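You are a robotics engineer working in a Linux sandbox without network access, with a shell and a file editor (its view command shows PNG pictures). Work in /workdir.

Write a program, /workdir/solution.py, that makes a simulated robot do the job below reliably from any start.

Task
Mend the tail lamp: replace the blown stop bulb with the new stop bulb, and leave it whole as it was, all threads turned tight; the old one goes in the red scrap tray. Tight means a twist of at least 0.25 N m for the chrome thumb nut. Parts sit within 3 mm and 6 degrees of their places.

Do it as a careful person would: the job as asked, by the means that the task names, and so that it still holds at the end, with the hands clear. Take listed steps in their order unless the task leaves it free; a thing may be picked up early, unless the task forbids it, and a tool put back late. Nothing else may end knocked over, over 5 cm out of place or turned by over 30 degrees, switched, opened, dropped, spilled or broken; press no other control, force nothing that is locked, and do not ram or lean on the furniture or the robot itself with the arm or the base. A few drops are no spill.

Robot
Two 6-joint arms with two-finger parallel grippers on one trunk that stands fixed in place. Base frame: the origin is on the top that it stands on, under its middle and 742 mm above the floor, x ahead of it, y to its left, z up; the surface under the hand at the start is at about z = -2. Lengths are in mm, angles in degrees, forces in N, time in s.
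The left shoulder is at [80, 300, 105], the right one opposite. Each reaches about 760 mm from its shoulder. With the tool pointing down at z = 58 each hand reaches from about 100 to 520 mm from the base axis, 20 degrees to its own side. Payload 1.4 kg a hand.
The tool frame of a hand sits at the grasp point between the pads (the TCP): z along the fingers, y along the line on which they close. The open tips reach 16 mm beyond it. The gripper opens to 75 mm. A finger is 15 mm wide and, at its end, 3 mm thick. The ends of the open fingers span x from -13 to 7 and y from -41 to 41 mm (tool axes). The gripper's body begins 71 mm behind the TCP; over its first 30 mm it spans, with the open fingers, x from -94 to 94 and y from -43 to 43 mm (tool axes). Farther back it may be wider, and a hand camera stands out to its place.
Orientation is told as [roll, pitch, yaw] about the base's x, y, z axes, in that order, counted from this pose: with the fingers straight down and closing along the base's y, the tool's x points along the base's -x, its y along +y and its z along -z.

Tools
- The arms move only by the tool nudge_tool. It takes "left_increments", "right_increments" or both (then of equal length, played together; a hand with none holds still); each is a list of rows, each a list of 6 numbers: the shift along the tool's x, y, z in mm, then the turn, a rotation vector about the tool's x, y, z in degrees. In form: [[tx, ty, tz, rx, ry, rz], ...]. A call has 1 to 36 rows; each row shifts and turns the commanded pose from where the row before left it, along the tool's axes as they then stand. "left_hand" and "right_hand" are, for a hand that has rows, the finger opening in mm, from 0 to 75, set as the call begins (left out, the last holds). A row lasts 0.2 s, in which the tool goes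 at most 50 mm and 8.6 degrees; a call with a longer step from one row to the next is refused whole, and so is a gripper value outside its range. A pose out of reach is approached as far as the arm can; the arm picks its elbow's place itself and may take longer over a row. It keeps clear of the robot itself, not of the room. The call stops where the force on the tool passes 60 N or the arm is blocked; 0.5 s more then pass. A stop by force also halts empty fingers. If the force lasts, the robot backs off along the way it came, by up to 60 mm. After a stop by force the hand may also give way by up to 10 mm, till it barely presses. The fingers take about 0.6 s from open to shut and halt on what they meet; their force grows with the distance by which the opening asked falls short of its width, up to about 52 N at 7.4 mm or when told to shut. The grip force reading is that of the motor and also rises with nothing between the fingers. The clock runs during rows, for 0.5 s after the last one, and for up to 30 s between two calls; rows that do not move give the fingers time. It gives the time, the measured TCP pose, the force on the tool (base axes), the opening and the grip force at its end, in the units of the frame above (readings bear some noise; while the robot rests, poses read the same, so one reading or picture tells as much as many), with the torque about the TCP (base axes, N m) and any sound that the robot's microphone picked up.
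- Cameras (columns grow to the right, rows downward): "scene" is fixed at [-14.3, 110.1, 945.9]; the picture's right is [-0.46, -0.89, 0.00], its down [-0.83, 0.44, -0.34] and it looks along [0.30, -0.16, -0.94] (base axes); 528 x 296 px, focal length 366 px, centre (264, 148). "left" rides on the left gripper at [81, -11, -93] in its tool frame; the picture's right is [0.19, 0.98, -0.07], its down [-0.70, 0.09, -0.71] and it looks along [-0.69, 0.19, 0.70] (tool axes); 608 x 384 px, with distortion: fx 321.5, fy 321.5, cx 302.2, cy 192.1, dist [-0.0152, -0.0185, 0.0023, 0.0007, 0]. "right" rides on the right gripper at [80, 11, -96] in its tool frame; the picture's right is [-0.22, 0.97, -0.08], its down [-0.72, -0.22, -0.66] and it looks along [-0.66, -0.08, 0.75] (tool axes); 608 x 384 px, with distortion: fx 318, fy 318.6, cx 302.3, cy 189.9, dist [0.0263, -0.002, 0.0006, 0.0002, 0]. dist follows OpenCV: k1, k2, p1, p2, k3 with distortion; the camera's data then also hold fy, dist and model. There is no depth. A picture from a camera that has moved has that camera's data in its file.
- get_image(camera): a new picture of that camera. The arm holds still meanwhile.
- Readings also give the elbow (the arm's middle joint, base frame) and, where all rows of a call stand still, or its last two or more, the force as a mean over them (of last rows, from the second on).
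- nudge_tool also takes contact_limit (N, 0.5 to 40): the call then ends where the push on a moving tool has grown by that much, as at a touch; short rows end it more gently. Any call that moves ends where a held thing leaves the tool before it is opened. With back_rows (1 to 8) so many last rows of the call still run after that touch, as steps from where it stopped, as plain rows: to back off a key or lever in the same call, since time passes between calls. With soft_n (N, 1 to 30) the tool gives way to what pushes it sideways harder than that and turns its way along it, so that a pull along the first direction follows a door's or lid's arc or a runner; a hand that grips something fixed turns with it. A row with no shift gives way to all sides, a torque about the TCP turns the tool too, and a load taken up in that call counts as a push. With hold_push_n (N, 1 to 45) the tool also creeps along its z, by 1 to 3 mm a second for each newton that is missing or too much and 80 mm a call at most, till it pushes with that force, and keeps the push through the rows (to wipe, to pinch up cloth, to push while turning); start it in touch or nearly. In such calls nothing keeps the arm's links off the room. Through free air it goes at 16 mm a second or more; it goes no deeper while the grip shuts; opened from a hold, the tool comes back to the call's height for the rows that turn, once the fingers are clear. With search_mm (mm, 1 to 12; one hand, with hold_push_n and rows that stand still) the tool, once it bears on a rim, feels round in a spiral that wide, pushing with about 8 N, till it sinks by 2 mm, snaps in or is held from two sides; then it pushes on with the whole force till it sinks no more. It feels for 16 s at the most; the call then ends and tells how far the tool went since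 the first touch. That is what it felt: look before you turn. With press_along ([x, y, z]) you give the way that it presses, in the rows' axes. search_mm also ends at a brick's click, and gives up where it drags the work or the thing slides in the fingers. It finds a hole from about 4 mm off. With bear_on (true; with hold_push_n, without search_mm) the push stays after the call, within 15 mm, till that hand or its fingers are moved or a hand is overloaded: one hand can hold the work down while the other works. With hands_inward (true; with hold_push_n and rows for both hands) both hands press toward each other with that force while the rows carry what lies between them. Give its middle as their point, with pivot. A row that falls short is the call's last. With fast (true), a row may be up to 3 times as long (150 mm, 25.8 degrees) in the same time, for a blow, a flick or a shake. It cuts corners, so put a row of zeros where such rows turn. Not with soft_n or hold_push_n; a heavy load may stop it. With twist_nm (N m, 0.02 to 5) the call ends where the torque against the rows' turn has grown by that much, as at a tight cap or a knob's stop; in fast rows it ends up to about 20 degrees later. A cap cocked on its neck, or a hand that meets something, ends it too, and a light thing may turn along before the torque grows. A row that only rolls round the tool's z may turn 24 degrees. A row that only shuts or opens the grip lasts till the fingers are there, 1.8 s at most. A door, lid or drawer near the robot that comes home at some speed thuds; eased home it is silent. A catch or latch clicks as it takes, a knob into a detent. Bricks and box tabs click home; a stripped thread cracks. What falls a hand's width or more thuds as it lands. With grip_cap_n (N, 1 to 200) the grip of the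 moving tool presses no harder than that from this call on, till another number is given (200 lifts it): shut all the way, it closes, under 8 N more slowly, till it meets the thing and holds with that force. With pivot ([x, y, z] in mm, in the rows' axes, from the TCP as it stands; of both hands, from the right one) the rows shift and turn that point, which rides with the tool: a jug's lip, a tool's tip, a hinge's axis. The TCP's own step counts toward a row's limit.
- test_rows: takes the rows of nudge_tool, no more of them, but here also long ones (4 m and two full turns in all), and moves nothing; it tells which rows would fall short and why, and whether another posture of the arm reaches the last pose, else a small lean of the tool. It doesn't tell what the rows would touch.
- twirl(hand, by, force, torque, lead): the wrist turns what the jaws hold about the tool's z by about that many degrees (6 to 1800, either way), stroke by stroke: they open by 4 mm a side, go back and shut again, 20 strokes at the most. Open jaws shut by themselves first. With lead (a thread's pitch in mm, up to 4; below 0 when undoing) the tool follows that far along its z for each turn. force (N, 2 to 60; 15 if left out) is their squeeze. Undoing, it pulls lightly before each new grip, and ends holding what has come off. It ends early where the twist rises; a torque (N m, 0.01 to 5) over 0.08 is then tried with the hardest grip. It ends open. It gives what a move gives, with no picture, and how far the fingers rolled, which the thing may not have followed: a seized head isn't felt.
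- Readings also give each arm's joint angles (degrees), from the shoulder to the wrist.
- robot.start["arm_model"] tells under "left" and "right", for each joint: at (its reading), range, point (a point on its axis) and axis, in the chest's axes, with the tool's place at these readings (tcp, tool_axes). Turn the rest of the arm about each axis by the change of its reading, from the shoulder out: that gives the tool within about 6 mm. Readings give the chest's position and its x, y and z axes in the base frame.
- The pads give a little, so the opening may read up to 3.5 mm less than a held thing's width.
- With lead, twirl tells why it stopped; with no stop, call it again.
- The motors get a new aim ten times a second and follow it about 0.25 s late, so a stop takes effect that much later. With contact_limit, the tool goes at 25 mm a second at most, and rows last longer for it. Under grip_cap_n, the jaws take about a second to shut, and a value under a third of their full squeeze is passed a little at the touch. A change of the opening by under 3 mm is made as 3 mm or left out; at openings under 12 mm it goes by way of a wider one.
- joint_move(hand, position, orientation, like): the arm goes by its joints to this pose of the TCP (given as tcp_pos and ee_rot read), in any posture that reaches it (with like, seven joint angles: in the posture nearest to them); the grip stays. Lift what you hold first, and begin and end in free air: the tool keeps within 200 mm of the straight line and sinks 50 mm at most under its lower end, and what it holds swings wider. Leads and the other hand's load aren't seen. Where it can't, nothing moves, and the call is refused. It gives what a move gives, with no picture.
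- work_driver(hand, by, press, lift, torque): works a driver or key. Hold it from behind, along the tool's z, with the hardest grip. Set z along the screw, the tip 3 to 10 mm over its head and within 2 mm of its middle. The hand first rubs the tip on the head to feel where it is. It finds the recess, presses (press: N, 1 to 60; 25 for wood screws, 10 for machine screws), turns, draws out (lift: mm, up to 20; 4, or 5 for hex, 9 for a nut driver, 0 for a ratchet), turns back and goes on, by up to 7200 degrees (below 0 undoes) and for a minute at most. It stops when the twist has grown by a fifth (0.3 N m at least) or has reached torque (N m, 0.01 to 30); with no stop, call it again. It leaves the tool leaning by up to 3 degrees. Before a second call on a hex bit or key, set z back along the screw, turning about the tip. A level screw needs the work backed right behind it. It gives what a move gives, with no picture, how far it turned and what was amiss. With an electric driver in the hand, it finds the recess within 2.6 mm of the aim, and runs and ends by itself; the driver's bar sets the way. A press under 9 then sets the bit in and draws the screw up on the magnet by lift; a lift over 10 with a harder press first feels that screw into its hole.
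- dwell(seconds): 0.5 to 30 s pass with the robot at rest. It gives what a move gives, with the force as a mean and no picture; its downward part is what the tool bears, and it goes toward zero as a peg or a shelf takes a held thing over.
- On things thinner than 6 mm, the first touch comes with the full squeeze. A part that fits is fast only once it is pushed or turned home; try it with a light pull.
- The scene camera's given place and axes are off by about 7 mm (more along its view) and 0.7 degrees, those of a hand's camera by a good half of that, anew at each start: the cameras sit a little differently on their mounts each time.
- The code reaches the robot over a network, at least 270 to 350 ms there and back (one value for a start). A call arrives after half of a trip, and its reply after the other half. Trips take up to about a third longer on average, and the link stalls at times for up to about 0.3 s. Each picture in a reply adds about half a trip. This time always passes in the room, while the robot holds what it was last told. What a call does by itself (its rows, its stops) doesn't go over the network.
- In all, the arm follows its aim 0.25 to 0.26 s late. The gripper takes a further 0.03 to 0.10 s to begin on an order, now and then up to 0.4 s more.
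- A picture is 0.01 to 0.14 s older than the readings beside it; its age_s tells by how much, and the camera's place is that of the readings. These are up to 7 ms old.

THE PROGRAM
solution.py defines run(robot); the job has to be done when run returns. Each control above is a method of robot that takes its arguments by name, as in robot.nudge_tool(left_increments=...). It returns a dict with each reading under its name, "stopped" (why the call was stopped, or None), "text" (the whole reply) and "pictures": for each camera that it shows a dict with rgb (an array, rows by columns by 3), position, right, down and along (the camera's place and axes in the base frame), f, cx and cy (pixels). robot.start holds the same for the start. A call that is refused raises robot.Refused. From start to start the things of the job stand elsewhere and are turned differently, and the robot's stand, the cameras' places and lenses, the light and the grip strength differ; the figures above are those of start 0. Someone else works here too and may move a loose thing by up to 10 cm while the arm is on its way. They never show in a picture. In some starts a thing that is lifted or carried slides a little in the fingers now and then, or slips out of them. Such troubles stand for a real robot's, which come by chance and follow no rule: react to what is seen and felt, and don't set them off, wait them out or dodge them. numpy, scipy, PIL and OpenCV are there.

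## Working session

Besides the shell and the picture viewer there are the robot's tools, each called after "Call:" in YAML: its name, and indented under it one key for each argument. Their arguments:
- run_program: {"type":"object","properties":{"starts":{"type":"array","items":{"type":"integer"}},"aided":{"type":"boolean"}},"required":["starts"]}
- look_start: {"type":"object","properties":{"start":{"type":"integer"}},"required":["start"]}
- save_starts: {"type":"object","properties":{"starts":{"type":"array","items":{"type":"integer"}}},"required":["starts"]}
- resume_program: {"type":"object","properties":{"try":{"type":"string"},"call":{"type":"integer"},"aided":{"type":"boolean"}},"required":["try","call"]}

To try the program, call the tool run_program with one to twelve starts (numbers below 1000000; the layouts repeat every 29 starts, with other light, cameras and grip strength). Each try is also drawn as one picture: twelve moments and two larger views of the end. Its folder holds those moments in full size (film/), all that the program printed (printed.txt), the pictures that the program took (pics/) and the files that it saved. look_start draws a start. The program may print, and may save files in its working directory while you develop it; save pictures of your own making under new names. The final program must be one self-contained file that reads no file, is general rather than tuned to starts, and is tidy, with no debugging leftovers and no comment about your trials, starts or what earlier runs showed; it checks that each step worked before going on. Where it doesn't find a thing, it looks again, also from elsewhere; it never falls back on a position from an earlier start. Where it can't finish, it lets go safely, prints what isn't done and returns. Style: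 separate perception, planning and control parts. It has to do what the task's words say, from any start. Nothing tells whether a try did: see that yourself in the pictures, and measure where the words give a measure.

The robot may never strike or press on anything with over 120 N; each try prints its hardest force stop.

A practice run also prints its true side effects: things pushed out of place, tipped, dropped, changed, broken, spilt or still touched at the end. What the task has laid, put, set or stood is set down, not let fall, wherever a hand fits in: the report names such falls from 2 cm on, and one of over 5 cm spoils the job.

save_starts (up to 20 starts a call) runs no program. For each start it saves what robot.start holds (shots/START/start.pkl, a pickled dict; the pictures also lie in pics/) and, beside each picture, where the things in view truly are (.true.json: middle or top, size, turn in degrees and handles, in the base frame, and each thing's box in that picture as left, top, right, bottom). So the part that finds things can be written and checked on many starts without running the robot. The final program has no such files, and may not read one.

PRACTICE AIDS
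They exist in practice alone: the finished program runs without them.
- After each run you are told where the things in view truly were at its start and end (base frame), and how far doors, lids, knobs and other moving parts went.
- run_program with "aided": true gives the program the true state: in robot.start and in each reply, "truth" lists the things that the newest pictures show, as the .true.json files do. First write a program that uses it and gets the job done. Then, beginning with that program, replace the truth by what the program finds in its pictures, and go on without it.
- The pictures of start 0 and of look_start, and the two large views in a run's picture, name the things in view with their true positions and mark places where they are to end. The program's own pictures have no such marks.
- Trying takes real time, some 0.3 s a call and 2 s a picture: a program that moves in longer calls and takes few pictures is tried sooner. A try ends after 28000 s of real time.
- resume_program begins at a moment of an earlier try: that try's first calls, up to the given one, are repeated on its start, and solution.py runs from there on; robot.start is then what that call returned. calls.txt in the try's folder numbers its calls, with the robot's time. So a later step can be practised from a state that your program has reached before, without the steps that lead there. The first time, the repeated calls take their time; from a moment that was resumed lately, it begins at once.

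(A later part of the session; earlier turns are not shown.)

Call:
run_program:
  starts: [290,295,297,299,301,303,305,306]

```text
start 290: the program ran to its end; ended at 1771 s after 624 calls; force stops 0; side effects: none; picture: runs/035_start290/film.png
truly, at the start (base frame, mm): amber tail lens middle [274.0, -56.0, 64.0], turned -83.0 degrees; red tail lens middle [283.0, -133.0, 64.0], turned -83.0 degrees; chrome lamp surround middle [279.0, -95.0, 53.0], turned -83.0 degrees; new stop bulb middle [393.0, -64.0, 8.0], turned 97.0 degrees; chrome thumb nut middle [266.0, 16.0, 65.0], turned -83.0 degrees; chrome thumb nut middle [292.0, -205.0, 67.0], turned -56.0 degrees; red scrap tray inside top [293.0, 202.0, 2.0], turned -66.0 degrees; spares block middle [375.0, -409.0, 9.0], turned -71.0 degrees; red scrap tray middle [293.0, 202.0, 11.0], turned -66.0 degrees; bearing grease tub middle [500.0, 569.0, 42.0], turned -101.0 degrees; tail lamp leaflet middle [550.0, -3.0, 141.0], turned -86.0 degrees; insulating tape roll middle [697.0, -561.0, 8.0], turned -95.0 degrees; primer aerosol middle [636.0, -671.0, 104.0], turned -141.0 degrees
truly, at the end (base frame, mm): amber tail lens middle [275.0, -56.0, 64.0], turned -83.0 degrees; red tail lens middle [284.0, -133.0, 64.0], turned -83.0 degrees; chrome lamp surround middle [279.0, -95.0, 53.0], turned -83.0 degrees; chrome thumb nut middle [266.0, 16.0, 65.0], turned -173.0 degrees; chrome thumb nut middle [292.0, -205.0, 65.0], turned -140.0 degrees; blown stop bulb middle [301.0, 198.0, 12.0], turned -26.0 degrees; red scrap tray inside top [293.0, 202.0, 2.0], turned -66.0 degrees; spares block middle [375.0, -409.0, 9.0], turned -71.0 degrees; red scrap tray middle [293.0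, 202.0, 11.0], turned -66.0 degrees; bearing grease tub middle [500.0, 569.0, 42.0], turned -101.0 degrees

start 295: the program ran to its end; ended at 1660 s after 604 calls; force stops 0; side effects: none; picture: runs/035_start295/film.png
truly, at the start (base frame, mm): amber tail lens middle [290.0, 163.0, 61.0], turned -88.0 degrees; red tail lens middle [293.0, 89.0, 61.0], turned -88.0 degrees; chrome lamp surround middle [291.0, 126.0, 50.0], turned -88.0 degrees; new stop bulb middle [233.0, -62.0, 6.0], turned -155.0 degrees; chrome thumb nut middle [287.0, 233.0, 62.0], turned 151.0 degrees; chrome thumb nut middle [295.0, 18.0, 62.0], turned 177.0 degrees; red scrap tray inside top [324.0, 414.0, 0.0], turned -82.0 degrees; spares block middle [340.0, -181.0, 8.0], turned -37.0 degrees; red scrap tray middle [324.0, 414.0, 9.0], turned -82.0 degrees; tail lamp leaflet middle [508.0, 119.0, 134.0], turned -104.0 degrees; insulating tape roll middle [631.0, -335.0, 7.0], turned -94.0 degrees; primer aerosol middle [656.0, -425.0, 94.0], turned -116.0 degrees
truly, at the end (base frame, mm): amber tail lens middle [290.0, 163.0, 61.0], turned -88.0 degrees; red tail lens middle [293.0, 89.0, 61.0], turned -88.0 degrees; chrome lamp surround middle [291.0, 125.0, 50.0], turned -88.0 degrees; chrome thumb nut middle [287.0, 233.0, 61.0], turned -53.0 degrees; chrome thumb nut middle [295.0, 18.0, 61.0], turned 138.0 degrees; blown stop bulb middle [321.0, 419.0, 11.0], turned 63.0 degrees; red scrap tray inside top [327.0, 415.0, 0.0], turned -82.0 degrees; red scrap tray middle [327.0, 415.0, 9.0], turned -82.0 degrees

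start 297: the program ran to its end; ended at 1807 s after 660 calls; force stops 0; side effects: none; picture: runs/035_start297/film.png
truly, at the start (base frame, mm): amber tail lens middle [293.0, 32.0, 56.0], turned -89.0 degrees; red tail lens middle [294.0, -43.0, 56.0], turned -89.0 degrees; chrome lamp surround middle [293.0, -6.0, 46.0], turned -89.0 degrees; new stop bulb middle [333.0, -200.0, 1.0], turned -55.0 degrees; red scrap tray inside top [259.0, 182.0, -5.0], turned -104.0 degrees; spares block middle [340.0, -329.0, 20.0], turned 68.0 degrees; red scrap tray middle [259.0, 182.0, 4.0], turned -104.0 degrees; tail lamp leaflet middle [543.0, -59.0, 123.0], turned -107.0 degrees; insulating tape roll middle [661.0, -450.0, 2.0], turned -82.0 degrees; bearing grease tub middle [640.0, 546.0, 36.0], turned -12.0 degrees; primer aerosol middle [669.0, -643.0, 83.0], turned -74.0 degrees
truly, at the end (base frame, mm): amber tail lens middle [293.0, 31.0, 56.0], turned -89.0 degrees; red tail lens middle [294.0, -43.0, 56.0], turned -89.0 degrees; chrome lamp surround middle [294.0, -5.0, 45.0], turned -89.0 degrees; chrome thumb nut middle [292.0, 103.0, 57.0], turned -29.0 degrees; blown stop bulb middle [255.0, 179.0, 6.0], turned 130.0 degrees; red scrap tray inside top [259.0, 182.0, -5.0], turned -104.0 degrees; spares block middle [340.0, -329.0, 20.0], turned 68.0 degrees; red scrap tray middle [259.0, 182.0, 4.0], turned -104.0 degrees

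start 299: the program ran to its end; ended at 1525 s after 565 calls; force stops 0; side effects: none; picture: runs/035_start299/film.png
truly, at the start (base frame, mm): amber tail lens middle [285.0, 39.0, 63.0], turned -91.0 degrees; red tail lens middle [284.0, -38.0, 63.0], turned -91.0 degrees; chrome lamp surround middle [284.0, 1.0, 52.0], turned -91.0 degrees; new stop bulb middle [168.0, 34.0, 7.0], turned -148.0 degrees; chrome thumb nut middle [287.0, 112.0, 64.0], turned 93.0 degrees; chrome thumb nut middle [282.0, -111.0, 63.0], turned -91.0 degrees; red scrap tray inside top [336.0, 306.0, 0.0], turned -71.0 degrees; red scrap tray middle [336.0, 306.0, 9.0], turned -71.0 degrees; spares block middle [298.0, -353.0, 8.0], turned -45.0 degrees; tail lamp leaflet middle [551.0, -127.0, 124.0], turned -82.0 degrees; primer aerosol middle [600.0, -592.0, 95.0], turned -51.0 degrees; bearing grease tub middle [578.0, 612.0, 39.0], turned -46.0 degrees
truly, at the end (base frame, mm): amber tail lens middle [285.0, 39.0, 63.0], turned -91.0 degrees; red tail lens middle [283.0, -38.0, 63.0], turned -91.0 degrees; chrome lamp surround middle [284.0, 1.0, 52.0], turned -91.0 degrees; chrome thumb nut middle [287.0, 112.0, 63.0], turned -80.0 degrees; chrome thumb nut middle [282.0, -111.0, 63.0], turned -155.0 degrees; blown stop bulb middle [337.0, 310.0, 11.0], turned 150.0 degrees; red scrap tray inside top [336.0, 306.0, 0.0], turned -71.0 degrees; spares block middle [298.0, -353.0, 8.0], turned -45.0 degrees; red scrap tray middle [336.0, 306.0, 9.0], turned -71.0 degrees; insulating tape roll middle [570.0, -464.0, 6.0], turned 101.0 degrees

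start 301: the program ran to its end; ended at 1648 s after 575 calls; force stops 0; side effects: none; picture: runs/035_start301/film.png
truly, at the start (base frame, mm): amber tail lens middle [251.0, 168.0, 65.0], turned -91.0 degrees; red tail lens middle [250.0, 90.0, 65.0], turned -91.0 degrees; chrome lamp surround middle [250.0, 129.0, 54.0], turned -91.0 degrees; new stop bulb middle [335.0, -109.0, 8.0], turned -17.0 degrees; chrome thumb nut middle [253.0, 242.0, 67.0], turned -117.0 degrees; chrome thumb nut middle [248.0, 17.0, 67.0], turned 74.0 degrees; red scrap tray inside top [303.0, 416.0, 2.0], turned -109.0 degrees; tail lamp leaflet middle [479.0, 152.0, 124.0], turned -84.0 degrees; spares block middle [255.0, -204.0, 10.0], turned 41.0 degrees; insulating tape roll middle [576.0, -417.0, 7.0], turned -76.0 degrees; red scrap tray middle [303.0, 416.0, 10.0], turned -109.0 degrees; primer aerosol middle [568.0, -519.0, 97.0], turned -145.0 degrees
truly, at the end (base frame, mm): amber tail lens middle [251.0, 168.0, 65.0], turned -91.0 degrees; chrome lamp surround middle [251.0, 130.0, 54.0], turned -91.0 degrees; chrome thumb nut middle [253.0, 242.0, 66.0], turned -128.0 degrees; red scrap tray middle [306.0, 417.0, 10.0], turned -109.0 degrees; spares block middle [255.0, -204.0, 10.0], turned 41.0 degrees; primer aerosol middle [568.0, -519.0, 97.0], turned -145.0 degrees; insulating tape roll middle [576.0, -417.0, 7.0], turned -76.0 degrees

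start 303: the program ran to its end; ended at 1676 s after 578 calls; force stops 0; side effects: none; picture: runs/035_start303/film.png
truly, at the start (base frame, mm): amber tail lens middle [300.0, 39.0, 64.0], turned -93.0 degrees; red tail lens middle [296.0, -46.0, 64.0], turned -93.0 degrees; chrome lamp surround middle [298.0, -4.0, 52.0], turned -93.0 degrees; new stop bulb middle [129.0, -55.0, 2.0], turned -90.0 degrees; chrome thumb nut middle [305.0, 121.0, 65.0], turned -93.0 degrees; chrome thumb nut middle [291.0, -128.0, 66.0], turned -119.0 degrees; red scrap tray inside top [285.0, 205.0, -6.0], turned -153.0 degrees; spares block middle [332.0, -263.0, 3.0], turned -114.0 degrees; red scrap tray middle [285.0, 205.0, 3.0], turned -153.0 degrees; tail lamp leaflet middle [499.0, -11.0, 129.0], turned -87.0 degrees; insulating tape roll middle [565.0, -525.0, -1.0], turned -141.0 degrees; bearing grease tub middle [635.0, 578.0, 31.0], turned -34.0 degrees; primer aerosol middle [619.0, -657.0, 86.0], turned -149.0 degrees
truly, at the end (base frame, mm): amber tail lens middle [301.0, 39.0, 64.0], turned -93.0 degrees; red tail lens middle [296.0, -46.0, 64.0], turned -93.0 degrees; chrome lamp surround middle [298.0, -3.0, 52.0], turned -93.0 degrees; chrome thumb nut middle [305.0, 121.0, 65.0], turned -75.0 degrees; chrome thumb nut middle [291.0, -128.0, 65.0], turned -171.0 degrees; blown stop bulb middle [288.0, 218.0, 6.0], turned -13.0 degrees; red scrap tray inside top [285.0, 205.0, -6.0], turned -153.0 degrees; spares block middle [332.0, -263.0, 3.0], turned -114.0 degrees; red scrap tray middle [285.0, 205.0, 3.0], turned -153.0 degrees

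start 305: the program ran to its end; ended at 1973 s after 689 calls; force stops 0; side effects: none; picture: runs/035_start305/film.png
truly, at the start (base frame, mm): amber tail lens middle [240.0, 99.0, 63.0], turned -91.0 degrees; red tail lens middle [239.0, 24.0, 63.0], turned -91.0 degrees; chrome lamp surround middle [240.0, 61.0, 52.0], turned -91.0 degrees; new stop bulb middle [148.0, -180.0, 8.0], turned -69.0 degrees; chrome thumb nut middle [241.0, 171.0, 65.0], turned -80.0 degrees; chrome thumb nut middle [239.0, -48.0, 65.0], turned -71.0 degrees; red scrap tray inside top [305.0, 253.0, 2.0], turned 60.0 degrees; red scrap tray middle [305.0, 253.0, 11.0], turned 60.0 degrees; spares block middle [294.0, -234.0, 9.0], turned -69.0 degrees; tail lamp leaflet middle [494.0, 112.0, 125.0], turned -95.0 degrees; insulating tape roll middle [599.0, -409.0, 7.0], turned -65.0 degrees; primer aerosol middle [563.0, -531.0, 92.0], turned -110.0 degrees; bearing grease tub middle [552.0, 663.0, 40.0], turned -69.0 degrees
truly, at the end (base frame, mm): amber tail lens middle [240.0, 99.0, 63.0], turned -91.0 degrees; red tail lens middle [239.0, 24.0, 63.0], turned -91.0 degrees; chrome lamp surround middle [240.0, 62.0, 52.0], turned -91.0 degrees; chrome thumb nut middle [241.0, 171.0, 63.0], turned 7.0 degrees; chrome thumb nut middle [239.0, -48.0, 63.0], turned -56.0 degrees; blown stop bulb middle [306.0, 261.0, 12.0], turned 20.0 degrees; red scrap tray inside top [305.0, 253.0, 2.0], turned 60.0 degrees; red scrap tray middle [305.0, 253.0, 11.0], turned 60.0 degrees; spares block middle [294.0, -234.0, 9.0], turned -69.0 degrees; primer aerosol middle [563.0, -531.0, 92.0], turned -110.0 degrees

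start 306: the program ran to its end; ended at 1938 s after 774 calls; force stops 0; side effects: none; picture: runs/035_start306/film.png
truly, at the start (base frame, mm): amber tail lens middle [273.0, 37.0, 67.0], turned -83.0 degrees; red tail lens middle [283.0, -49.0, 67.0], turned -83.0 degrees; chrome lamp surround middle [278.0, -6.0, 54.0], turned -83.0 degrees; new stop bulb middle [207.0, -314.0, 3.0], turned -133.0 degrees; chrome thumb nut middle [263.0, 119.0, 69.0], turned 111.0 degrees; chrome thumb nut middle [292.0, -131.0, 69.0], turned -15.0 degrees; red scrap tray inside top [246.0, 179.0, -4.0], turned -72.0 degrees; spares block middle [378.0, -305.0, 5.0], turned -116.0 degrees; red scrap tray middle [246.0, 179.0, 5.0], turned -72.0 degrees; tail lamp leaflet middle [480.0, -14.0, 133.0], turned -86.0 degrees; bearing grease tub middle [526.0, 614.0, 36.0], turned -87.0 degrees; insulating tape roll middle [707.0, -449.0, 1.0], turned -74.0 degrees; primer aerosol middle [650.0, -556.0, 89.0], turned -83.0 degrees
truly, at the end (base frame, mm): amber tail lens middle [272.0, 37.0, 67.0], turned -83.0 degrees; red tail lens middle [282.0, -49.0, 67.0], turned -83.0 degrees; chrome lamp surround middle [277.0, -6.0, 54.0], turned -83.0 degrees; chrome thumb nut middle [355.0, 263.0, 0.0], turned 137.0 degrees; chrome thumb nut middle [292.0, -131.0, 75.0], turned -160.0 degrees; blown stop bulb middle [249.0, 183.0, 8.0], turned -54.0 degrees; red scrap tray inside top [246.0, 179.0, -4.0], turned -72.0 degrees; spares block middle [378.0, -305.0, 5.0], turned -116.0 degrees; red scrap tray middle [246.0, 179.0, 5.0], turned -72.0 degrees; bearing grease tub middle [526.0, 614.0, 36.0], turned -87.0 degrees
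Not done: put back the nut at the red end, and what follows it (the nut at the red end does not sit right).
```

```bash
cd /workdir && ls && ls runs | tail -12 && ls runs/035_start306 && wc src/*
```

```text
dev
mk.sh
old
pics
runs
shots
solution.py
src
start0
034_start209
034_start211
034_start213
034_start215
035_start290
035_start295
035_start297
035_start299
035_start301
035_start303
035_start305
035_start306
calls.txt
film
film.png
pics
printed.txt
solution.py
   116    422   3084 src/10_geometry.py
   303   1796  15049 src/20_shape.py
   419   2690  20076 src/30_parts.py
   156    986   8187 src/40_calibration.py
   307   1927  16731 src/45_view.py
   148    876   8145 src/50_bench.py
   288   1987  15592 src/60_planning.py
   217   1080   9866 src/70_control.py
   351   1782  16729 src/75_worker.py
   212    899   9498 src/80_job.py
  2517  14445 122957 total
```

```bash
cd /workdir && cat src/75_worker*
```

```text
# ======================================================================
# Control: looking for things, taking them and putting them in their places
# ======================================================================

class Worker:
    """The skills that the job is made of. One arm works at a time; each skill raises Trouble if it fails."""

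    LEEWAY = 2.3  # how far a part may seem off the height at which it belongs

    def __init__(self, robot):
        self.link = Link(robot)
        self.arms = {side: Arm(self.link, side) for side in SIDES}
        self.mounts = {side: camera_mount(Picture(robot.start["pictures"][side]), arm.read_pose, arm.opening)
                       for side, arm in self.arms.items()}
        self.bench, self.planner, self.busy, self.views = None, None, None, []

    # ------------------------------------------------------------------ moving

    def joints(self):
        return {side: arm.joints for side, arm in self.arms.items()}

    def travel(self, arm, goal, opening=None):
        widest = max(arm.opening, opening or 0)
        for posture in self.planner.route(arm.side, arm.joints, goal, widest, arm.load):
            arm.follow([posture], 22 if arm.load else 30, rest=1, opening=opening)
            if np.abs(arm.joints - posture).max() > 5:
                arm.ease()
                raise NoWay(f"the {arm.side} arm was held up")

    def engage(self, arm):
        """Makes this the working arm, and sends the other to rest."""
        if self.busy not in (None, arm):
            self.travel(self.busy, REST)
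        self.busy = arm

    def go(self, arm, tool, opening=None):
        self.engage(arm)
        arm.play = np.zeros(6)
        self.travel(arm, arm.joints_for(tool).clip(Linkage.LOW, Linkage.HIGH), opening)

    # ------------------------------------------------------------------ looking

    def snap(self, arm):
        return arm.side, self.link.picture(arm.side), self.joints(), arm.opening, arm.load

    def adopt_calibration(self):
        for side, arm in self.arms.items():
            arm.linkage = self.bench.calibration.linkages[side]

    def look(self, arm):
        """Takes a picture, and from it where the hand is and how its load lies."""
        shot = self.snap(arm)
        view = self.bench.hand_view(*shot)
        arm.play = self.bench.sight(view)
        self.adopt_calibration()
        view.shows_load = bool(arm.load) and self.bench.follow_load(arm.load, view, arm.opening)
        return view

    def look_at(self, point, thing, sides=SIDES, yaw=0):
        """A close view of a point, or None if no camera gets there."""
        arms = [arm for arm in self.arms.values() if arm.load] or [self.arms[side] for side in sides]
        choices = [(arm, *self.planner.viewpoint(arm.side, point, thing, yaw)) for arm in arms]
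        for arm, _, tool in sorted(choices, key=lambda choice: choice[1] + 4 * (choice[0] is not self.busy)):
            if tool is not None:
                with contextlib.suppress(NoWay):
                    self.go(arm, tool, None if arm.load else 75)
                    return self.look(arm)
        return None

    def sweep(self):
        """Pictures from both hands, drawn in and swung over the bench; they end at rest."""
        shots = []
        for arm in self.arms.values():
            for swing in (80, 35, -10, REST[0]):
                arm.follow([np.r_[swing, REST[1:]]], rest=1, opening=0)
                shots.append(self.snap(arm))
        return shots

    def survey(self):
        """Finds the lamp, calibrates both arms by it and maps the bench."""
        for arm in self.arms.values():
            arm.follow([np.r_[arm.joints[0], REST[1:]]], opening=0)
        shots, scene = self.sweep(), self.link.picture("scene")
        pictures = [("scene", scene)] + [shot[:2] for shot in shots]
        places = (find_lamp(View(name, picture, picture.stated)) for name, picture in pictures)
        place = next((place for place in places if place is not None), None)
        if place is None:
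            raise Trouble("the lamp is not to be seen")
        bench = self.bench = Bench(self.mounts, place)
        self.planner = Planner(bench)
        views = [bench.hand_view(*shot) for shot in shots]
        bench.calibrate(views)
        self.adopt_calibration()
        self.views = views + [bench.scene_view(scene, self.joints())]
        bench.learn_colours(self.views)
        bench.map_clutter(self.views)
        for side, nut in zip(SIDES, bench.lamp.nuts):
            for yaw in (-70, 0, 70):
                point = apply(bench.lamp.housing.pose, [0.6 * nut.x, 0, 88])
                self.views += filter(None, [self.look_at(point, bench.lamp.housing, [side], yaw)])
        for view in self.views:
            if view.name in SIDES:
                bench.place_camera(view)

    def places_to_look(self, thing):
        """Where it was, where something like it shows, and last what the lamp and the distance hide."""
        if thing.pose is not None:
            last = thing.pose[:3, 3] * (X + Y)
            yield from [last] + list(last + ring(75, corners=4))
            self.engage(None)
            self.views = [self.bench.hand_view(*shot) for shot in self.sweep()]
            self.views.append(self.bench.scene_view(self.link.picture("scene"), self.joints()))
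        leads = self.bench.leads(thing, self.views)
        yield from leads[:2]
        yield from apply(self.bench.lamp.housing.pose, lattice([-90, 0, 90], [70], [0]))
        yield from leads[2:6]
        yield from apply(self.bench.lamp.housing.pose, [[0, -70, 0], [-170, 0, 0], [170, 0, 0]])
        yield from lattice([400, 250, 120], range(-525, 526, 150), [0])

    def find(self, thing):
        """Sees from close by where a loose thing lies; if it has fallen, views from two sides have to agree."""
        looks = [(0, 0), (70, 12), (-70, 12)] if thing.fallen else [(0, 45)] * 3
        for point in self.places_to_look(thing):
            for yaw, within in looks:
                view = self.look_at(point * (X + Y) + 12 * Z, thing, yaw=yaw)
                place = self.bench.search(thing, view).find(point, 200) if view else None
                if place is not None:
                    before, point = point, apply(place, thing.middle)
                    if np.linalg.norm((point - before)[:2]) < within:
                        self.bench.note(thing, place, view)
                        return view
                elif yaw == 0:
                    break
        raise Trouble(f"the {thing.name} is not to be found")

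    def is_in_seat(self, part, views, lowest, highest, needed=1):
        """Whether so many views show a part square over its seat, between these heights; then it counts as seated."""
        heights = (self.bench.height_in_seat(part, view, (lowest + highest) / 2) for view in views if view)
        heights = (h for h in heights if h is not None and lowest - self.LEEWAY < h < highest + self.LEEWAY)
        heights = list(itertools.islice(heights, needed))
        part.seated = len(heights) == needed
        if part.seated:
            part.pose, part.fallen = raised(part.seat, np.clip(np.mean(heights), lowest, highest)), False
        return part.seated

    def check_seat(self, part, lowest, highest):
        """Sees that a part is in its seat, if need be from other sides too."""
        part.pose = raised(part.seat, highest)
        part.go_astray()
        views = (self.look(self.busy) if yaw is None else self.look_at(part.pose[:3, 3], part, yaw=yaw)
                 for yaw in (None, 0, 70))
        if not self.is_in_seat(part, views, lowest, highest):
            raise Trouble(f"the {part.name} does not sit right")

    def locate(self, part):
        """Finds a part that is out of its seat. If it fell over the lamp, it may be back in it or lie on the lamp."""
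        point = apply(part.pose, part.middle) * (X + Y) + Housing.PLATE_TOP * Z
        if part.fallen and self.bench.lamp.housing.distance(point) < 45 + part.SPAN:
            views = list(filter(None, (self.look_at(point, part, yaw=yaw) for yaw in (-90, 0, 90))))
            if self.is_in_seat(part, views, 0, part.LANDING, needed=2):
                return
            place = self.bench.hunt(part, views)
            if place is not None:
                return part.turn_up(place)
        self.find(part)

    # ------------------------------------------------------------------ taking and putting

    def come_over(self, arm, tool, part):
        """Takes the open fingers over the pose in which they are to hold a part; returns a view from there."""
        try:
            self.go(arm, raised(tool, part.RISE), part.opening)
        except NoWay:
            self.planner.shunned[arm.side].append(tool)
            raise
        return self.look(arm)

    def descend(self, arm, tool, rise):
        """Brings the open fingers straight down to a pose, unless they meet something."""
        arm.settle(raised(tool, rise), 1.5, 3)
        for _ in range(2):
            arm.line(tool, 6, contact_limit=10)
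            if arm.pose[2, 3] < tool[2, 3] + 6:
                return
        arm.line(raised(tool, rise))
        self.planner.shunned[arm.side].append(tool)
        raise Trouble("something is in the fingers' way")

    def clasp(self, arm, part, force=None):
        """Shuts the fingers and checks that the part is between them."""
        if abs(arm.grip(force or part.SQUEEZE) + 2 - part.width) > max(4, part.width / 9):
            arm.set_fingers(part.opening)
            arm.line(raised(arm.pose, part.RISE))
            part.go_astray()
            raise Trouble(f"the fingers missed the {part.name}")

    def pick(self, part, carry, force=None):
        arm, part.pose = self.arms[carry.side], carry.start
        view = self.come_over(arm, part.pose @ carry.grasp, part)
        if not part.seated:
            place = self.bench.search(part, view).confirm(part.pose)
            if place is None:
                raise Trouble(f"the {part.name} is no longer where it was")
            part.pose = place
        tool = part.pose @ carry.grasp
        self.descend(arm, tool, part.RISE)
        arm.settle(tool)
        self.clasp(arm, part, force)
        arm.take_up(part)
        return arm

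    def lift(self, arm):
        """Draws the load straight up, pulling harder while it sticks."""
        start, aim, part = arm.pose, arm.aim, arm.load
        for extra in (0, 12, 24, 36):
            arm.line(raised(start, part.RISE + extra), 4, bearing=True, rest=1)
            if arm.pose[2, 3] - start[2, 3] > part.RISE - 12:
                arm.accept_sag()
                arm.line(raised(start, part.RISE), 6)
                return
        arm.follow([aim], 4, rest=1, bearing=True)
        self.release(arm)
        raise Trouble(f"the {part.name} does not come loose")

    def release(self, arm):
        part = arm.let_go()
        arm.set_fingers(part.opening)
        arm.line(raised(arm.pose, part.RISE), 8, rest=1)

    def set_down(self, arm, goal):
        """Lowers the load by feel and lets go; draws back with it if it doesn't get down. Tells whether it did."""
        tool = goal @ inverse(arm.load.in_hand)
        arm.line(raised(tool, 10))
        arm.settle(raised(tool, 10), 2, 2)
        for slack in (3, 3, 12):
            arm.line(raised(tool, -10), 2, contact_limit=4)
            if arm.pose[2, 3] < tool[2, 3] + slack:
                self.release(arm)
                return True
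        arm.line(raised(tool, arm.load.RISE))
        self.planner.shunned[arm.side].append(tool)
        return False

    def hover(self, arm, goals):
        """Takes the load over the best of the goals; returns that goal and a view from there."""
        part = arm.load
        for _ in range(8):
            _, goal = self.planner.destination(arm.side, part, inverse(part.in_hand), goals)
            if goal is None:
                break
            with contextlib.suppress(NoWay):
                self.go(arm, raised(goal, part.RISE) @ inverse(part.in_hand))
                return goal, self.look(arm)
            goals = [choice for choice in goals if np.linalg.norm(step_between(choice[0], goal)) > 28]
        raise Trouble(f"the {part.name} can't be brought to its place as it is held")

    def put_by(self, arm, spots):
        """Sets the load down on one of the spots that is bare, and sees that it lies there."""
        part = arm.load
        for _ in range(5):
            goal, view = self.hover(arm, spots)
            footprint = apply(goal, part.cloud())[:, None] * (X + Y) + ring(8, corners=4)
            if not self.bench.is_bare(view, footprint.reshape(-1, 3)):
                self.bench.clutter.add(goal[:3, 3], 20, 15)
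            elif self.set_down(arm, goal):
                break
            spots = [spot for spot in spots if distance(spot[0], goal) > 60]
        else:
            raise Trouble(f"there is no room for the {part.name}")
        tipped = abs(goal[2, 2] - part.lying()[2, 2]) > 0.05
        place = None if tipped else self.bench.search(part, self.look(arm)).confirm(goal)
        part.fallen = place is None
        if part.fallen:
            self.find(part)
        else:
            part.pose = place

    def choose_carry(self, part, goals, seating):
        """Round a part that seems hemmed in, the margin kept from unknown things is given up bit by bit."""
        for _ in range(3):
            with contextlib.suppress(Trouble):
                return self.planner.carry(part, goals, seating)
            self.bench.clutter.pare(part.bulk(margin=45).at(part.pose))
        return self.planner.carry(part, goals, seating)

    def fetch(self, part, goals, seating=False):
        """Takes a part so that it can be brought to one of the goals, laying it anew first if need be."""
        for _ in range(5):
            carry = self.choose_carry(part, goals, seating)
            arm = self.pick(part, carry)
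            self.lift(arm)
            self.look(arm)
            if carry.goals is goals:
                return arm
            self.put_by(arm, carry.goals)
        raise Trouble(f"the {part.name} can't be brought to its place")

    def try_seat(self, arm, way_round, aside):
        """Lowers the load into its seat, aiming that far aside; returns the height at which it came to rest."""
        part = arm.load
        entry, landing = part.ENTRY * part.size, part.LANDING * part.size

        def goal(above):
            return shift(*aside) @ raised(part.seat @ way_round, above)

        def height():
            return (arm.pose @ part.in_hand - goal(0))[2, 3]

        arm.line(goal(entry + 5) @ inverse(part.in_hand), 4, rest=1)
        if not self.look(arm).shows_load:
            raise Trouble(f"the {part.name} does not show in the fingers")
        arm.settle(goal(entry + 4.5) @ inverse(part.in_hand), 1.5)
        arm.dip(goal(entry), 4)
        if height() > entry - 2:
            arm.rub()
        for _ in range(2):
            if height() > entry - 2:
                break
            place = arm.pose @ part.in_hand
            below = flat_pose(*place[:2, 3], goal(landing - 5)[2, 3], heading(place[:3, 0]))
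            arm.line(below @ inverse(part.in_hand), 1.5, bearing=True, rest=2)
            if height() < landing + self.LEEWAY:
                break
            arm.rub()
        reached = height()
        arm.ease()
        return reached

    def seat(self, part):
        """Fetches a part, lowers it into its seat and sees that it lies there.

        The camera tells least well how far off a nut is; the height at which it is stopped mends that.
        """
        goals = [(place, 0.0) for place in part.alike(part.seat)]
        arm = self.fetch(part, goals, seating=True)
        goal, view = self.hover(arm, goals)
        way_round = pose((inverse(part.seat) @ goal)[:3, :3])
        clear = raised(part.seat @ way_round, part.RISE)
        sight_line, misjudged = apply(clear, part.tip) - view.camera[:3, 3], np.zeros(3)
        arm.settle(clear @ inverse(part.in_hand))
        for aside in apply(turn(Z, heading(sight_line)), part.PRECISION * np.dot(part.AIMS, [X, Y])):
            height = self.try_seat(arm, way_round, misjudged + aside)
            if height < part.LANDING * part.size + self.LEEWAY:
                self.release(arm)
                return self.check_seat(part, 0.5 * part.LANDING, part.LANDING)
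            if isinstance(part, Nut):
                misjudged = sight_line / sight_line[2] * np.clip(misjudged[2] + height - part.ENTRY * part.size, -2, 2)
        arm.line(clear @ inverse(part.in_hand), 4)
        raise Trouble(f"the {part.name} does not go into its seat")
```

```bash
cd /workdir && cat src/80_job*
```

```text
# ======================================================================
# The job
# ======================================================================

class Repair(Worker):
    """Takes the lamp apart, changes the bulb and puts it together again. Twists are in N m, grips in N."""

    SNUG, TIGHT_ENOUGH, TIGHT = 0.2, 0.29, 0.35
    FIRM_GRIP, HARDEST_GRIP = 40, 200
    ATTEMPTS = 7

    # ------------------------------------------------------------------ turning nuts

    def come_to_nut(self, stroke, yaw):
        nut, arm = stroke.nut, self.arms[stroke.side]
        seen = self.bench.height_in_seat(nut, self.come_over(arm, stroke.tool(yaw, 0), nut), nut.height)
        height = nut.height if seen is None else np.clip(seen, 0, nut.LANDING)
        self.descend(arm, stroke.tool(yaw, height), nut.RISE - height)
        return arm, height

    def grip_nut(self, stroke, yaw, height, force=None):
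        arm, nut = self.arms[stroke.side], stroke.nut
        nut.pose = raised(nut.seat, height)
        arm.settle(stroke.tool(yaw, height), 1.5, 3)
        self.clasp(arm, nut, force)

    def wind_back(self, stroke, yaws, height):
        arm = self.arms[stroke.side]
        arm.set_fingers(stroke.nut.opening)
        arm.trace([stroke.tool(yaw, height) for yaw in yaws], 30)

    def unscrew(self, nut):
        """Turns a nut until a light pull lifts it; ends holding it."""
        stroke = self.planner.stroke(nut)
        yaws, share = stroke.yaws, np.ptp(stroke.yaws) / 360
        arm, height = self.come_to_nut(stroke, yaws[0])
        for _ in range(int(12 / share)):
            self.grip_nut(stroke, yaws[0], height, self.HARDEST_GRIP if height < 1.5 else None)
            height = min(height + share * nut.PITCH, nut.LANDING)
            arm.trace([stroke.tool(yaw, height) for yaw in yaws[1:]], 30, bearing=True, rest=1)
            if height > nut.LANDING - 1.8 and arm.tug():
                nut.pose = arm.pose @ inverse(stroke.grasp)
                arm.take_up(nut)
                arm.line(stroke.tool(yaws[-1], nut.RISE), 5, rest=1)
                self.look(arm)
                return arm
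            self.wind_back(stroke, yaws[-2::-1], height)
        arm.line(stroke.tool(yaws[0], nut.RISE))
        raise Trouble(f"the {nut.name} does not come off")

    def turn_down(self, stroke, height, twist, yaws, stride, push=0.0, force=None):
        """One clockwise stroke; tells whether the nut withstood it with that twist."""
        arm = self.arms[stroke.side]
        self.grip_nut(stroke, yaws[0], height, force)
        reply = arm.trace([stroke.tool(yaw, height - push) for yaw in yaws[1:]], stride, bearing=True, twist_nm=twist)
        reached = np.argmin([angle_between(stroke.tool(yaw, 0)[:3, 1], arm.pose[:3, 1]) for yaw in yaws])
        if push and not reply["stopped"]:
            arm.ease()
        self.wind_back(stroke, yaws[reached::-1], height)
        return bool(reply["stopped"])

    def screw_down(self, nut):
        """Turns a nut until it withstands the full twist, and sees that it is down on its seat."""
        stroke = self.planner.stroke(nut)
        yaws, share = stroke.yaws[::-1], np.ptp(stroke.yaws) / 360
        arm, height = self.come_to_nut(stroke, yaws[0])
        twists, tight = itertools.chain([self.TIGHT] * 2, itertools.repeat(self.TIGHT_ENOUGH)), False
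        for _ in range(int(10 / share)):
            if self.turn_down(stroke, height, self.SNUG, yaws, 30, push=4.0 * (height > nut.LANDING - 1.5)):
                tight = self.turn_down(stroke, height, next(twists), yaws[:10], 2.5, force=self.HARDEST_GRIP)
                if tight:
                    break
            height = max(height - share * nut.PITCH, 0)
        arm.line(stroke.tool(yaws[0], nut.RISE), rest=1)
        self.check_seat(nut, 0, nut.LANDING)
        if not tight or nut.height > self.LEEWAY:
            self.take_off(nut)
            raise Trouble(f"the {nut.name} does not run down its thread")

    # ------------------------------------------------------------------ steps

    def take_stock(self):
        self.survey()
        for thing in (self.bench.tray, self.bench.lamp.new_bulb):
            self.views.append(self.find(thing))
        self.bench.map_clutter(self.views)

    def spots_for(self, part):
        """Places to put a part by that leave room for the surround and for the work on the socket."""
        lamp, reserved = self.bench.lamp, []
        if lamp.surround.seated and part is not lamp.surround:
            spots = self.planner.spots(lamp.surround, lamp.surround.seat)
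            carry = self.planner.carry(lamp.surround, spots, False)
            _, spot = self.planner.destination(carry.side, lamp.surround, carry.grasp, spots)
            reserved = apply(spot, lamp.surround.cloud())
        if part is lamp.lens:
            reserved = apply(part.seat, np.vstack([ring(radius) for radius in (60, 90, 120)]))
        return self.planner.spots(part, part.seat, reserved)

    def take_off(self, part):
        if not part.seated:
            self.locate(part)
        if part.seated or part.perched:
            spots = self.spots_for(part)
            self.put_by(self.unscrew(part) if isinstance(part, Nut) and part.seated else self.fetch(part, spots), spots)

    def is_scrapped(self):
        tray = self.bench.tray
        if tray.holds_bulb(self.find(tray)):
            return True
        views = (self.look_at(tray.pose[:3, 3], tray, yaw=yaw) for yaw in (-90, 90))
        return any(view and tray.holds_bulb(view) for view in views)

    def put_in_tray(self, arm):
        """Looks for the tray anew each time; once that has been done thrice, its colour needn't show from above."""
        tray, part = self.bench.tray, arm.load
        for tries in range(6):
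            self.find(tray)
            goal, view = self.hover(arm, self.planner.places_in(tray, part))
            if (tries > 1 or self.bench.search(tray, view).has_colour(tray.pose)) and self.set_down(arm, goal):
                return
        raise Trouble(f"the {part.name} can't be laid in the tray")

    def scrap(self, bulb):
        tray = self.bench.tray
        if bulb.seated or distance(bulb.pose, tray.pose) > 100 or not self.is_scrapped():
            if not bulb.seated:
                self.locate(bulb)
            self.put_in_tray(self.fetch(bulb, self.planner.places_in(tray, bulb)))
            if not self.is_scrapped():
                raise Trouble(f"the {bulb.name} does not show in the tray")
        bulb.pose = None

    def press_home(self, bulb):
        """Pushes a bulb down, harder each time, until it withstands a light pull."""
        arm = self.pick(bulb, self.planner.carry(bulb, [(place, 0.0) for place in bulb.alike(bulb.seat)], True),
                        self.FIRM_GRIP)
        start = arm.pose
        for force in (34, 41, 48):
            arm.bear_down(force)
            loose = arm.tug()
            if not loose:
                break
            arm.line(start, 3, bearing=True)
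        self.release(arm)
        self.check_seat(bulb, 0, bulb.LANDING if loose else 0.7)
        if loose:
            raise Trouble(f"the {bulb.name} does not hold in its socket")

    def put_on(self, part):
        if not part.seated:
            self.locate(part)
        if not part.seated:
            self.seat(part)
        if isinstance(part, Bulb):
            self.press_home(part)
        elif isinstance(part, Nut):
            self.screw_down(part)

    def steps(self):
        yield "find the lamp, the tray and the new bulb", self.take_stock
        lamp = self.bench.lamp
        covers = [lamp.lens, lamp.surround] + lamp.nuts
        plan = [("take off", self.take_off, part) for part in covers[::-1]]
        plan += [("scrap", self.scrap, lamp.old_bulb), ("put in", self.put_on, lamp.new_bulb)]
        plan += [("put back", self.put_on, part) for part in covers]
        for verb, action, part in plan:
            yield f"{verb} the {part.name}", functools.partial(action, part)
        yield "draw the hands back", functools.partial(self.engage, None)

    def recover(self):
        arm = self.busy
        if arm and arm.load:
            self.put_by(arm, self.planner.spots_as_held(arm.load, arm.pose))

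    def unload(self):
        """Lowers what a hand holds onto whatever is under it."""
        arm = self.busy
        if arm and arm.load:
            place = arm.pose @ arm.load.in_hand
            bottom = raised(arm.pose, -arm.load.lowest(place))
            for _ in range(3):
                arm.line(bottom, 3, contact_limit=4)
            self.release(arm)

    def give_up(self):
        """Lays down what a hand still holds and draws the hands back, as far as that can be done."""
        for step in (self.recover, self.recover, self.unload, functools.partial(self.engage, None)):
            with contextlib.suppress(Trouble):
                step()

    def attempt(self, action):
        for tries_left in reversed(range(self.ATTEMPTS)):
            try:
                self.recover()
                return action()
            except Trouble:
                if not tries_left:
                    raise

    def run(self):
        for name, action in self.steps():
            try:
                self.attempt(action)
            except Trouble as trouble:
                self.give_up()
                print(f"Not done: {name}, and what follows it ({trouble}).")
                return


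def run(robot):
    Repair(robot).run()
```

View /workdir/runs/035_start306/film.png

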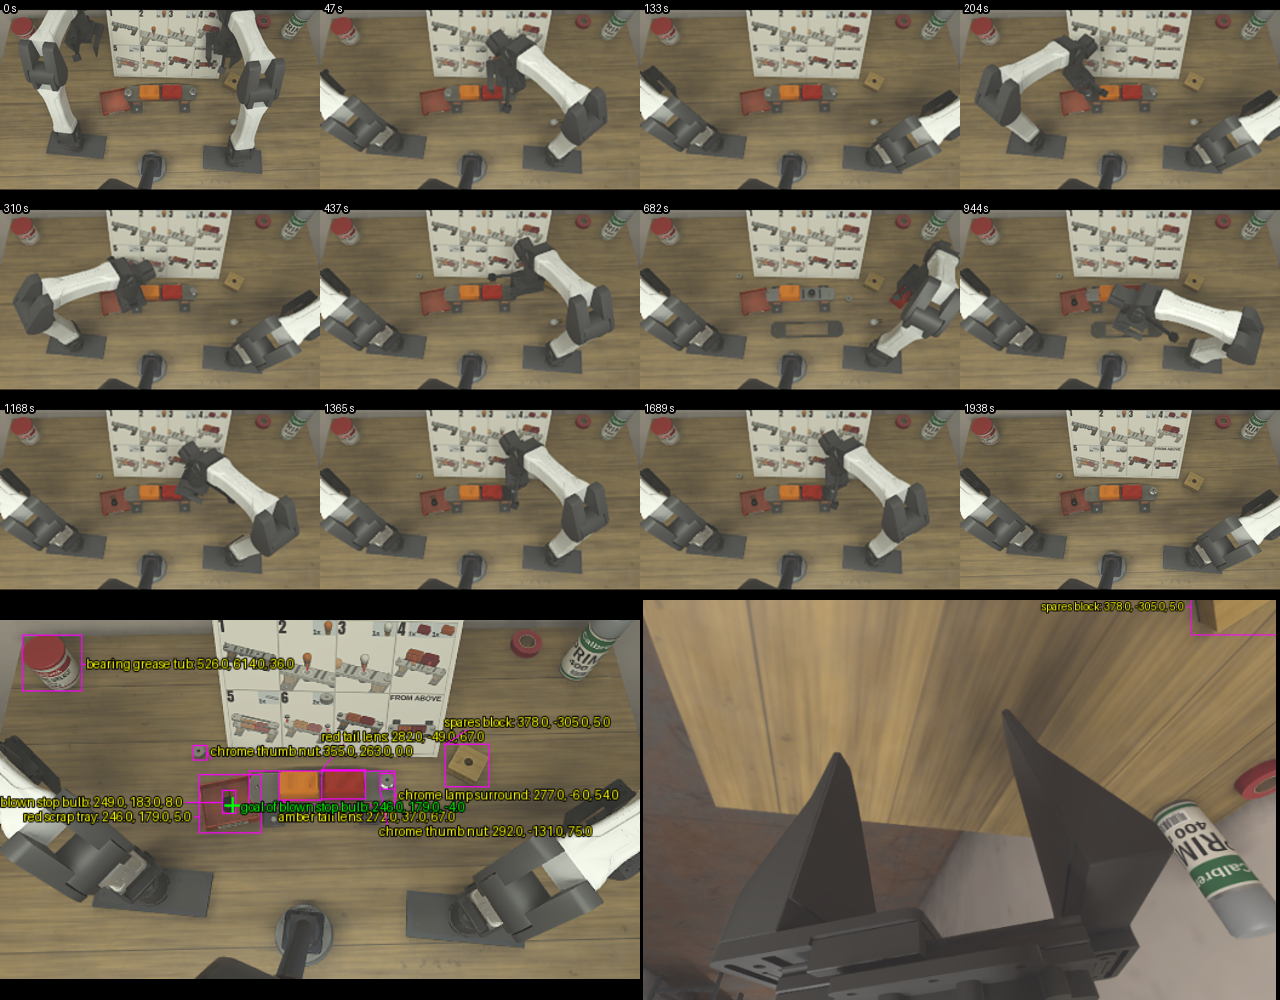

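```bash
cd /workdir && cat runs/035_start306/printed.txt; wc runs/035_start306/calls.txt; tail -300 runs/035_start306/calls.txt | cut -c1-150 | head -12; ls runs/035_start306/pics | grep png | tail -70 | tr '\n' ' '
```

```text
Not done: put back the nut at the red end, and what follows it (the nut at the red end does not sit right).
  774  3096 17925 runs/035_start306/calls.txt
475 1243.1 s nudge_tool
476 1245.5 s nudge_tool
477 1252.4 s nudge_tool
478 1254.4 s nudge_tool
479 1261.3 s nudge_tool
480 1262.9 s nudge_tool
481 1264.3 s nudge_tool
482 1264.7 s get_image
483 1267.4 s nudge_tool
484 1268.9 s nudge_tool
485 1270.3 s nudge_tool
486 1272.3 s nudge_tool
457_right.png 459_right.png 461_right.png 464_right.png 473_right.png 475_right.png 478_right.png 489_right.png 491_right.png 493_right.png 495_right.png 497_right.png 500_right.png 502_right.png 510_right.png 512_right.png 517_right.png 532_right.png 540_right.png 549_right.png 557_right.png 570_right.png 578_right.png 588_right.png 599_right.png 605_right.png 607_right.png 609_right.png 621_right.png 624_right.png 630_right.png 639_right.png 641_right.png 643_right.png 645_right.png 647_right.png 649_right.png 652_right.png 661_right.png 663_right.png 668_right.png 684_right.png 692_right.png 702_right.png 712_right.png 721_right.png 732_right.png 745_right.png 747_right.png 749_right.png 751_right.png 753_right.png 755_right.png 758_right.png 769_right.png 771_right.png 774_right.png 785_right.png 787_right.png 789_right.png 791_right.png 793_right.png 795_right.png 797_right.png 808_right.png 810_right.png 816_right.png 827_right.png 829_right.png 831_right.png 
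```

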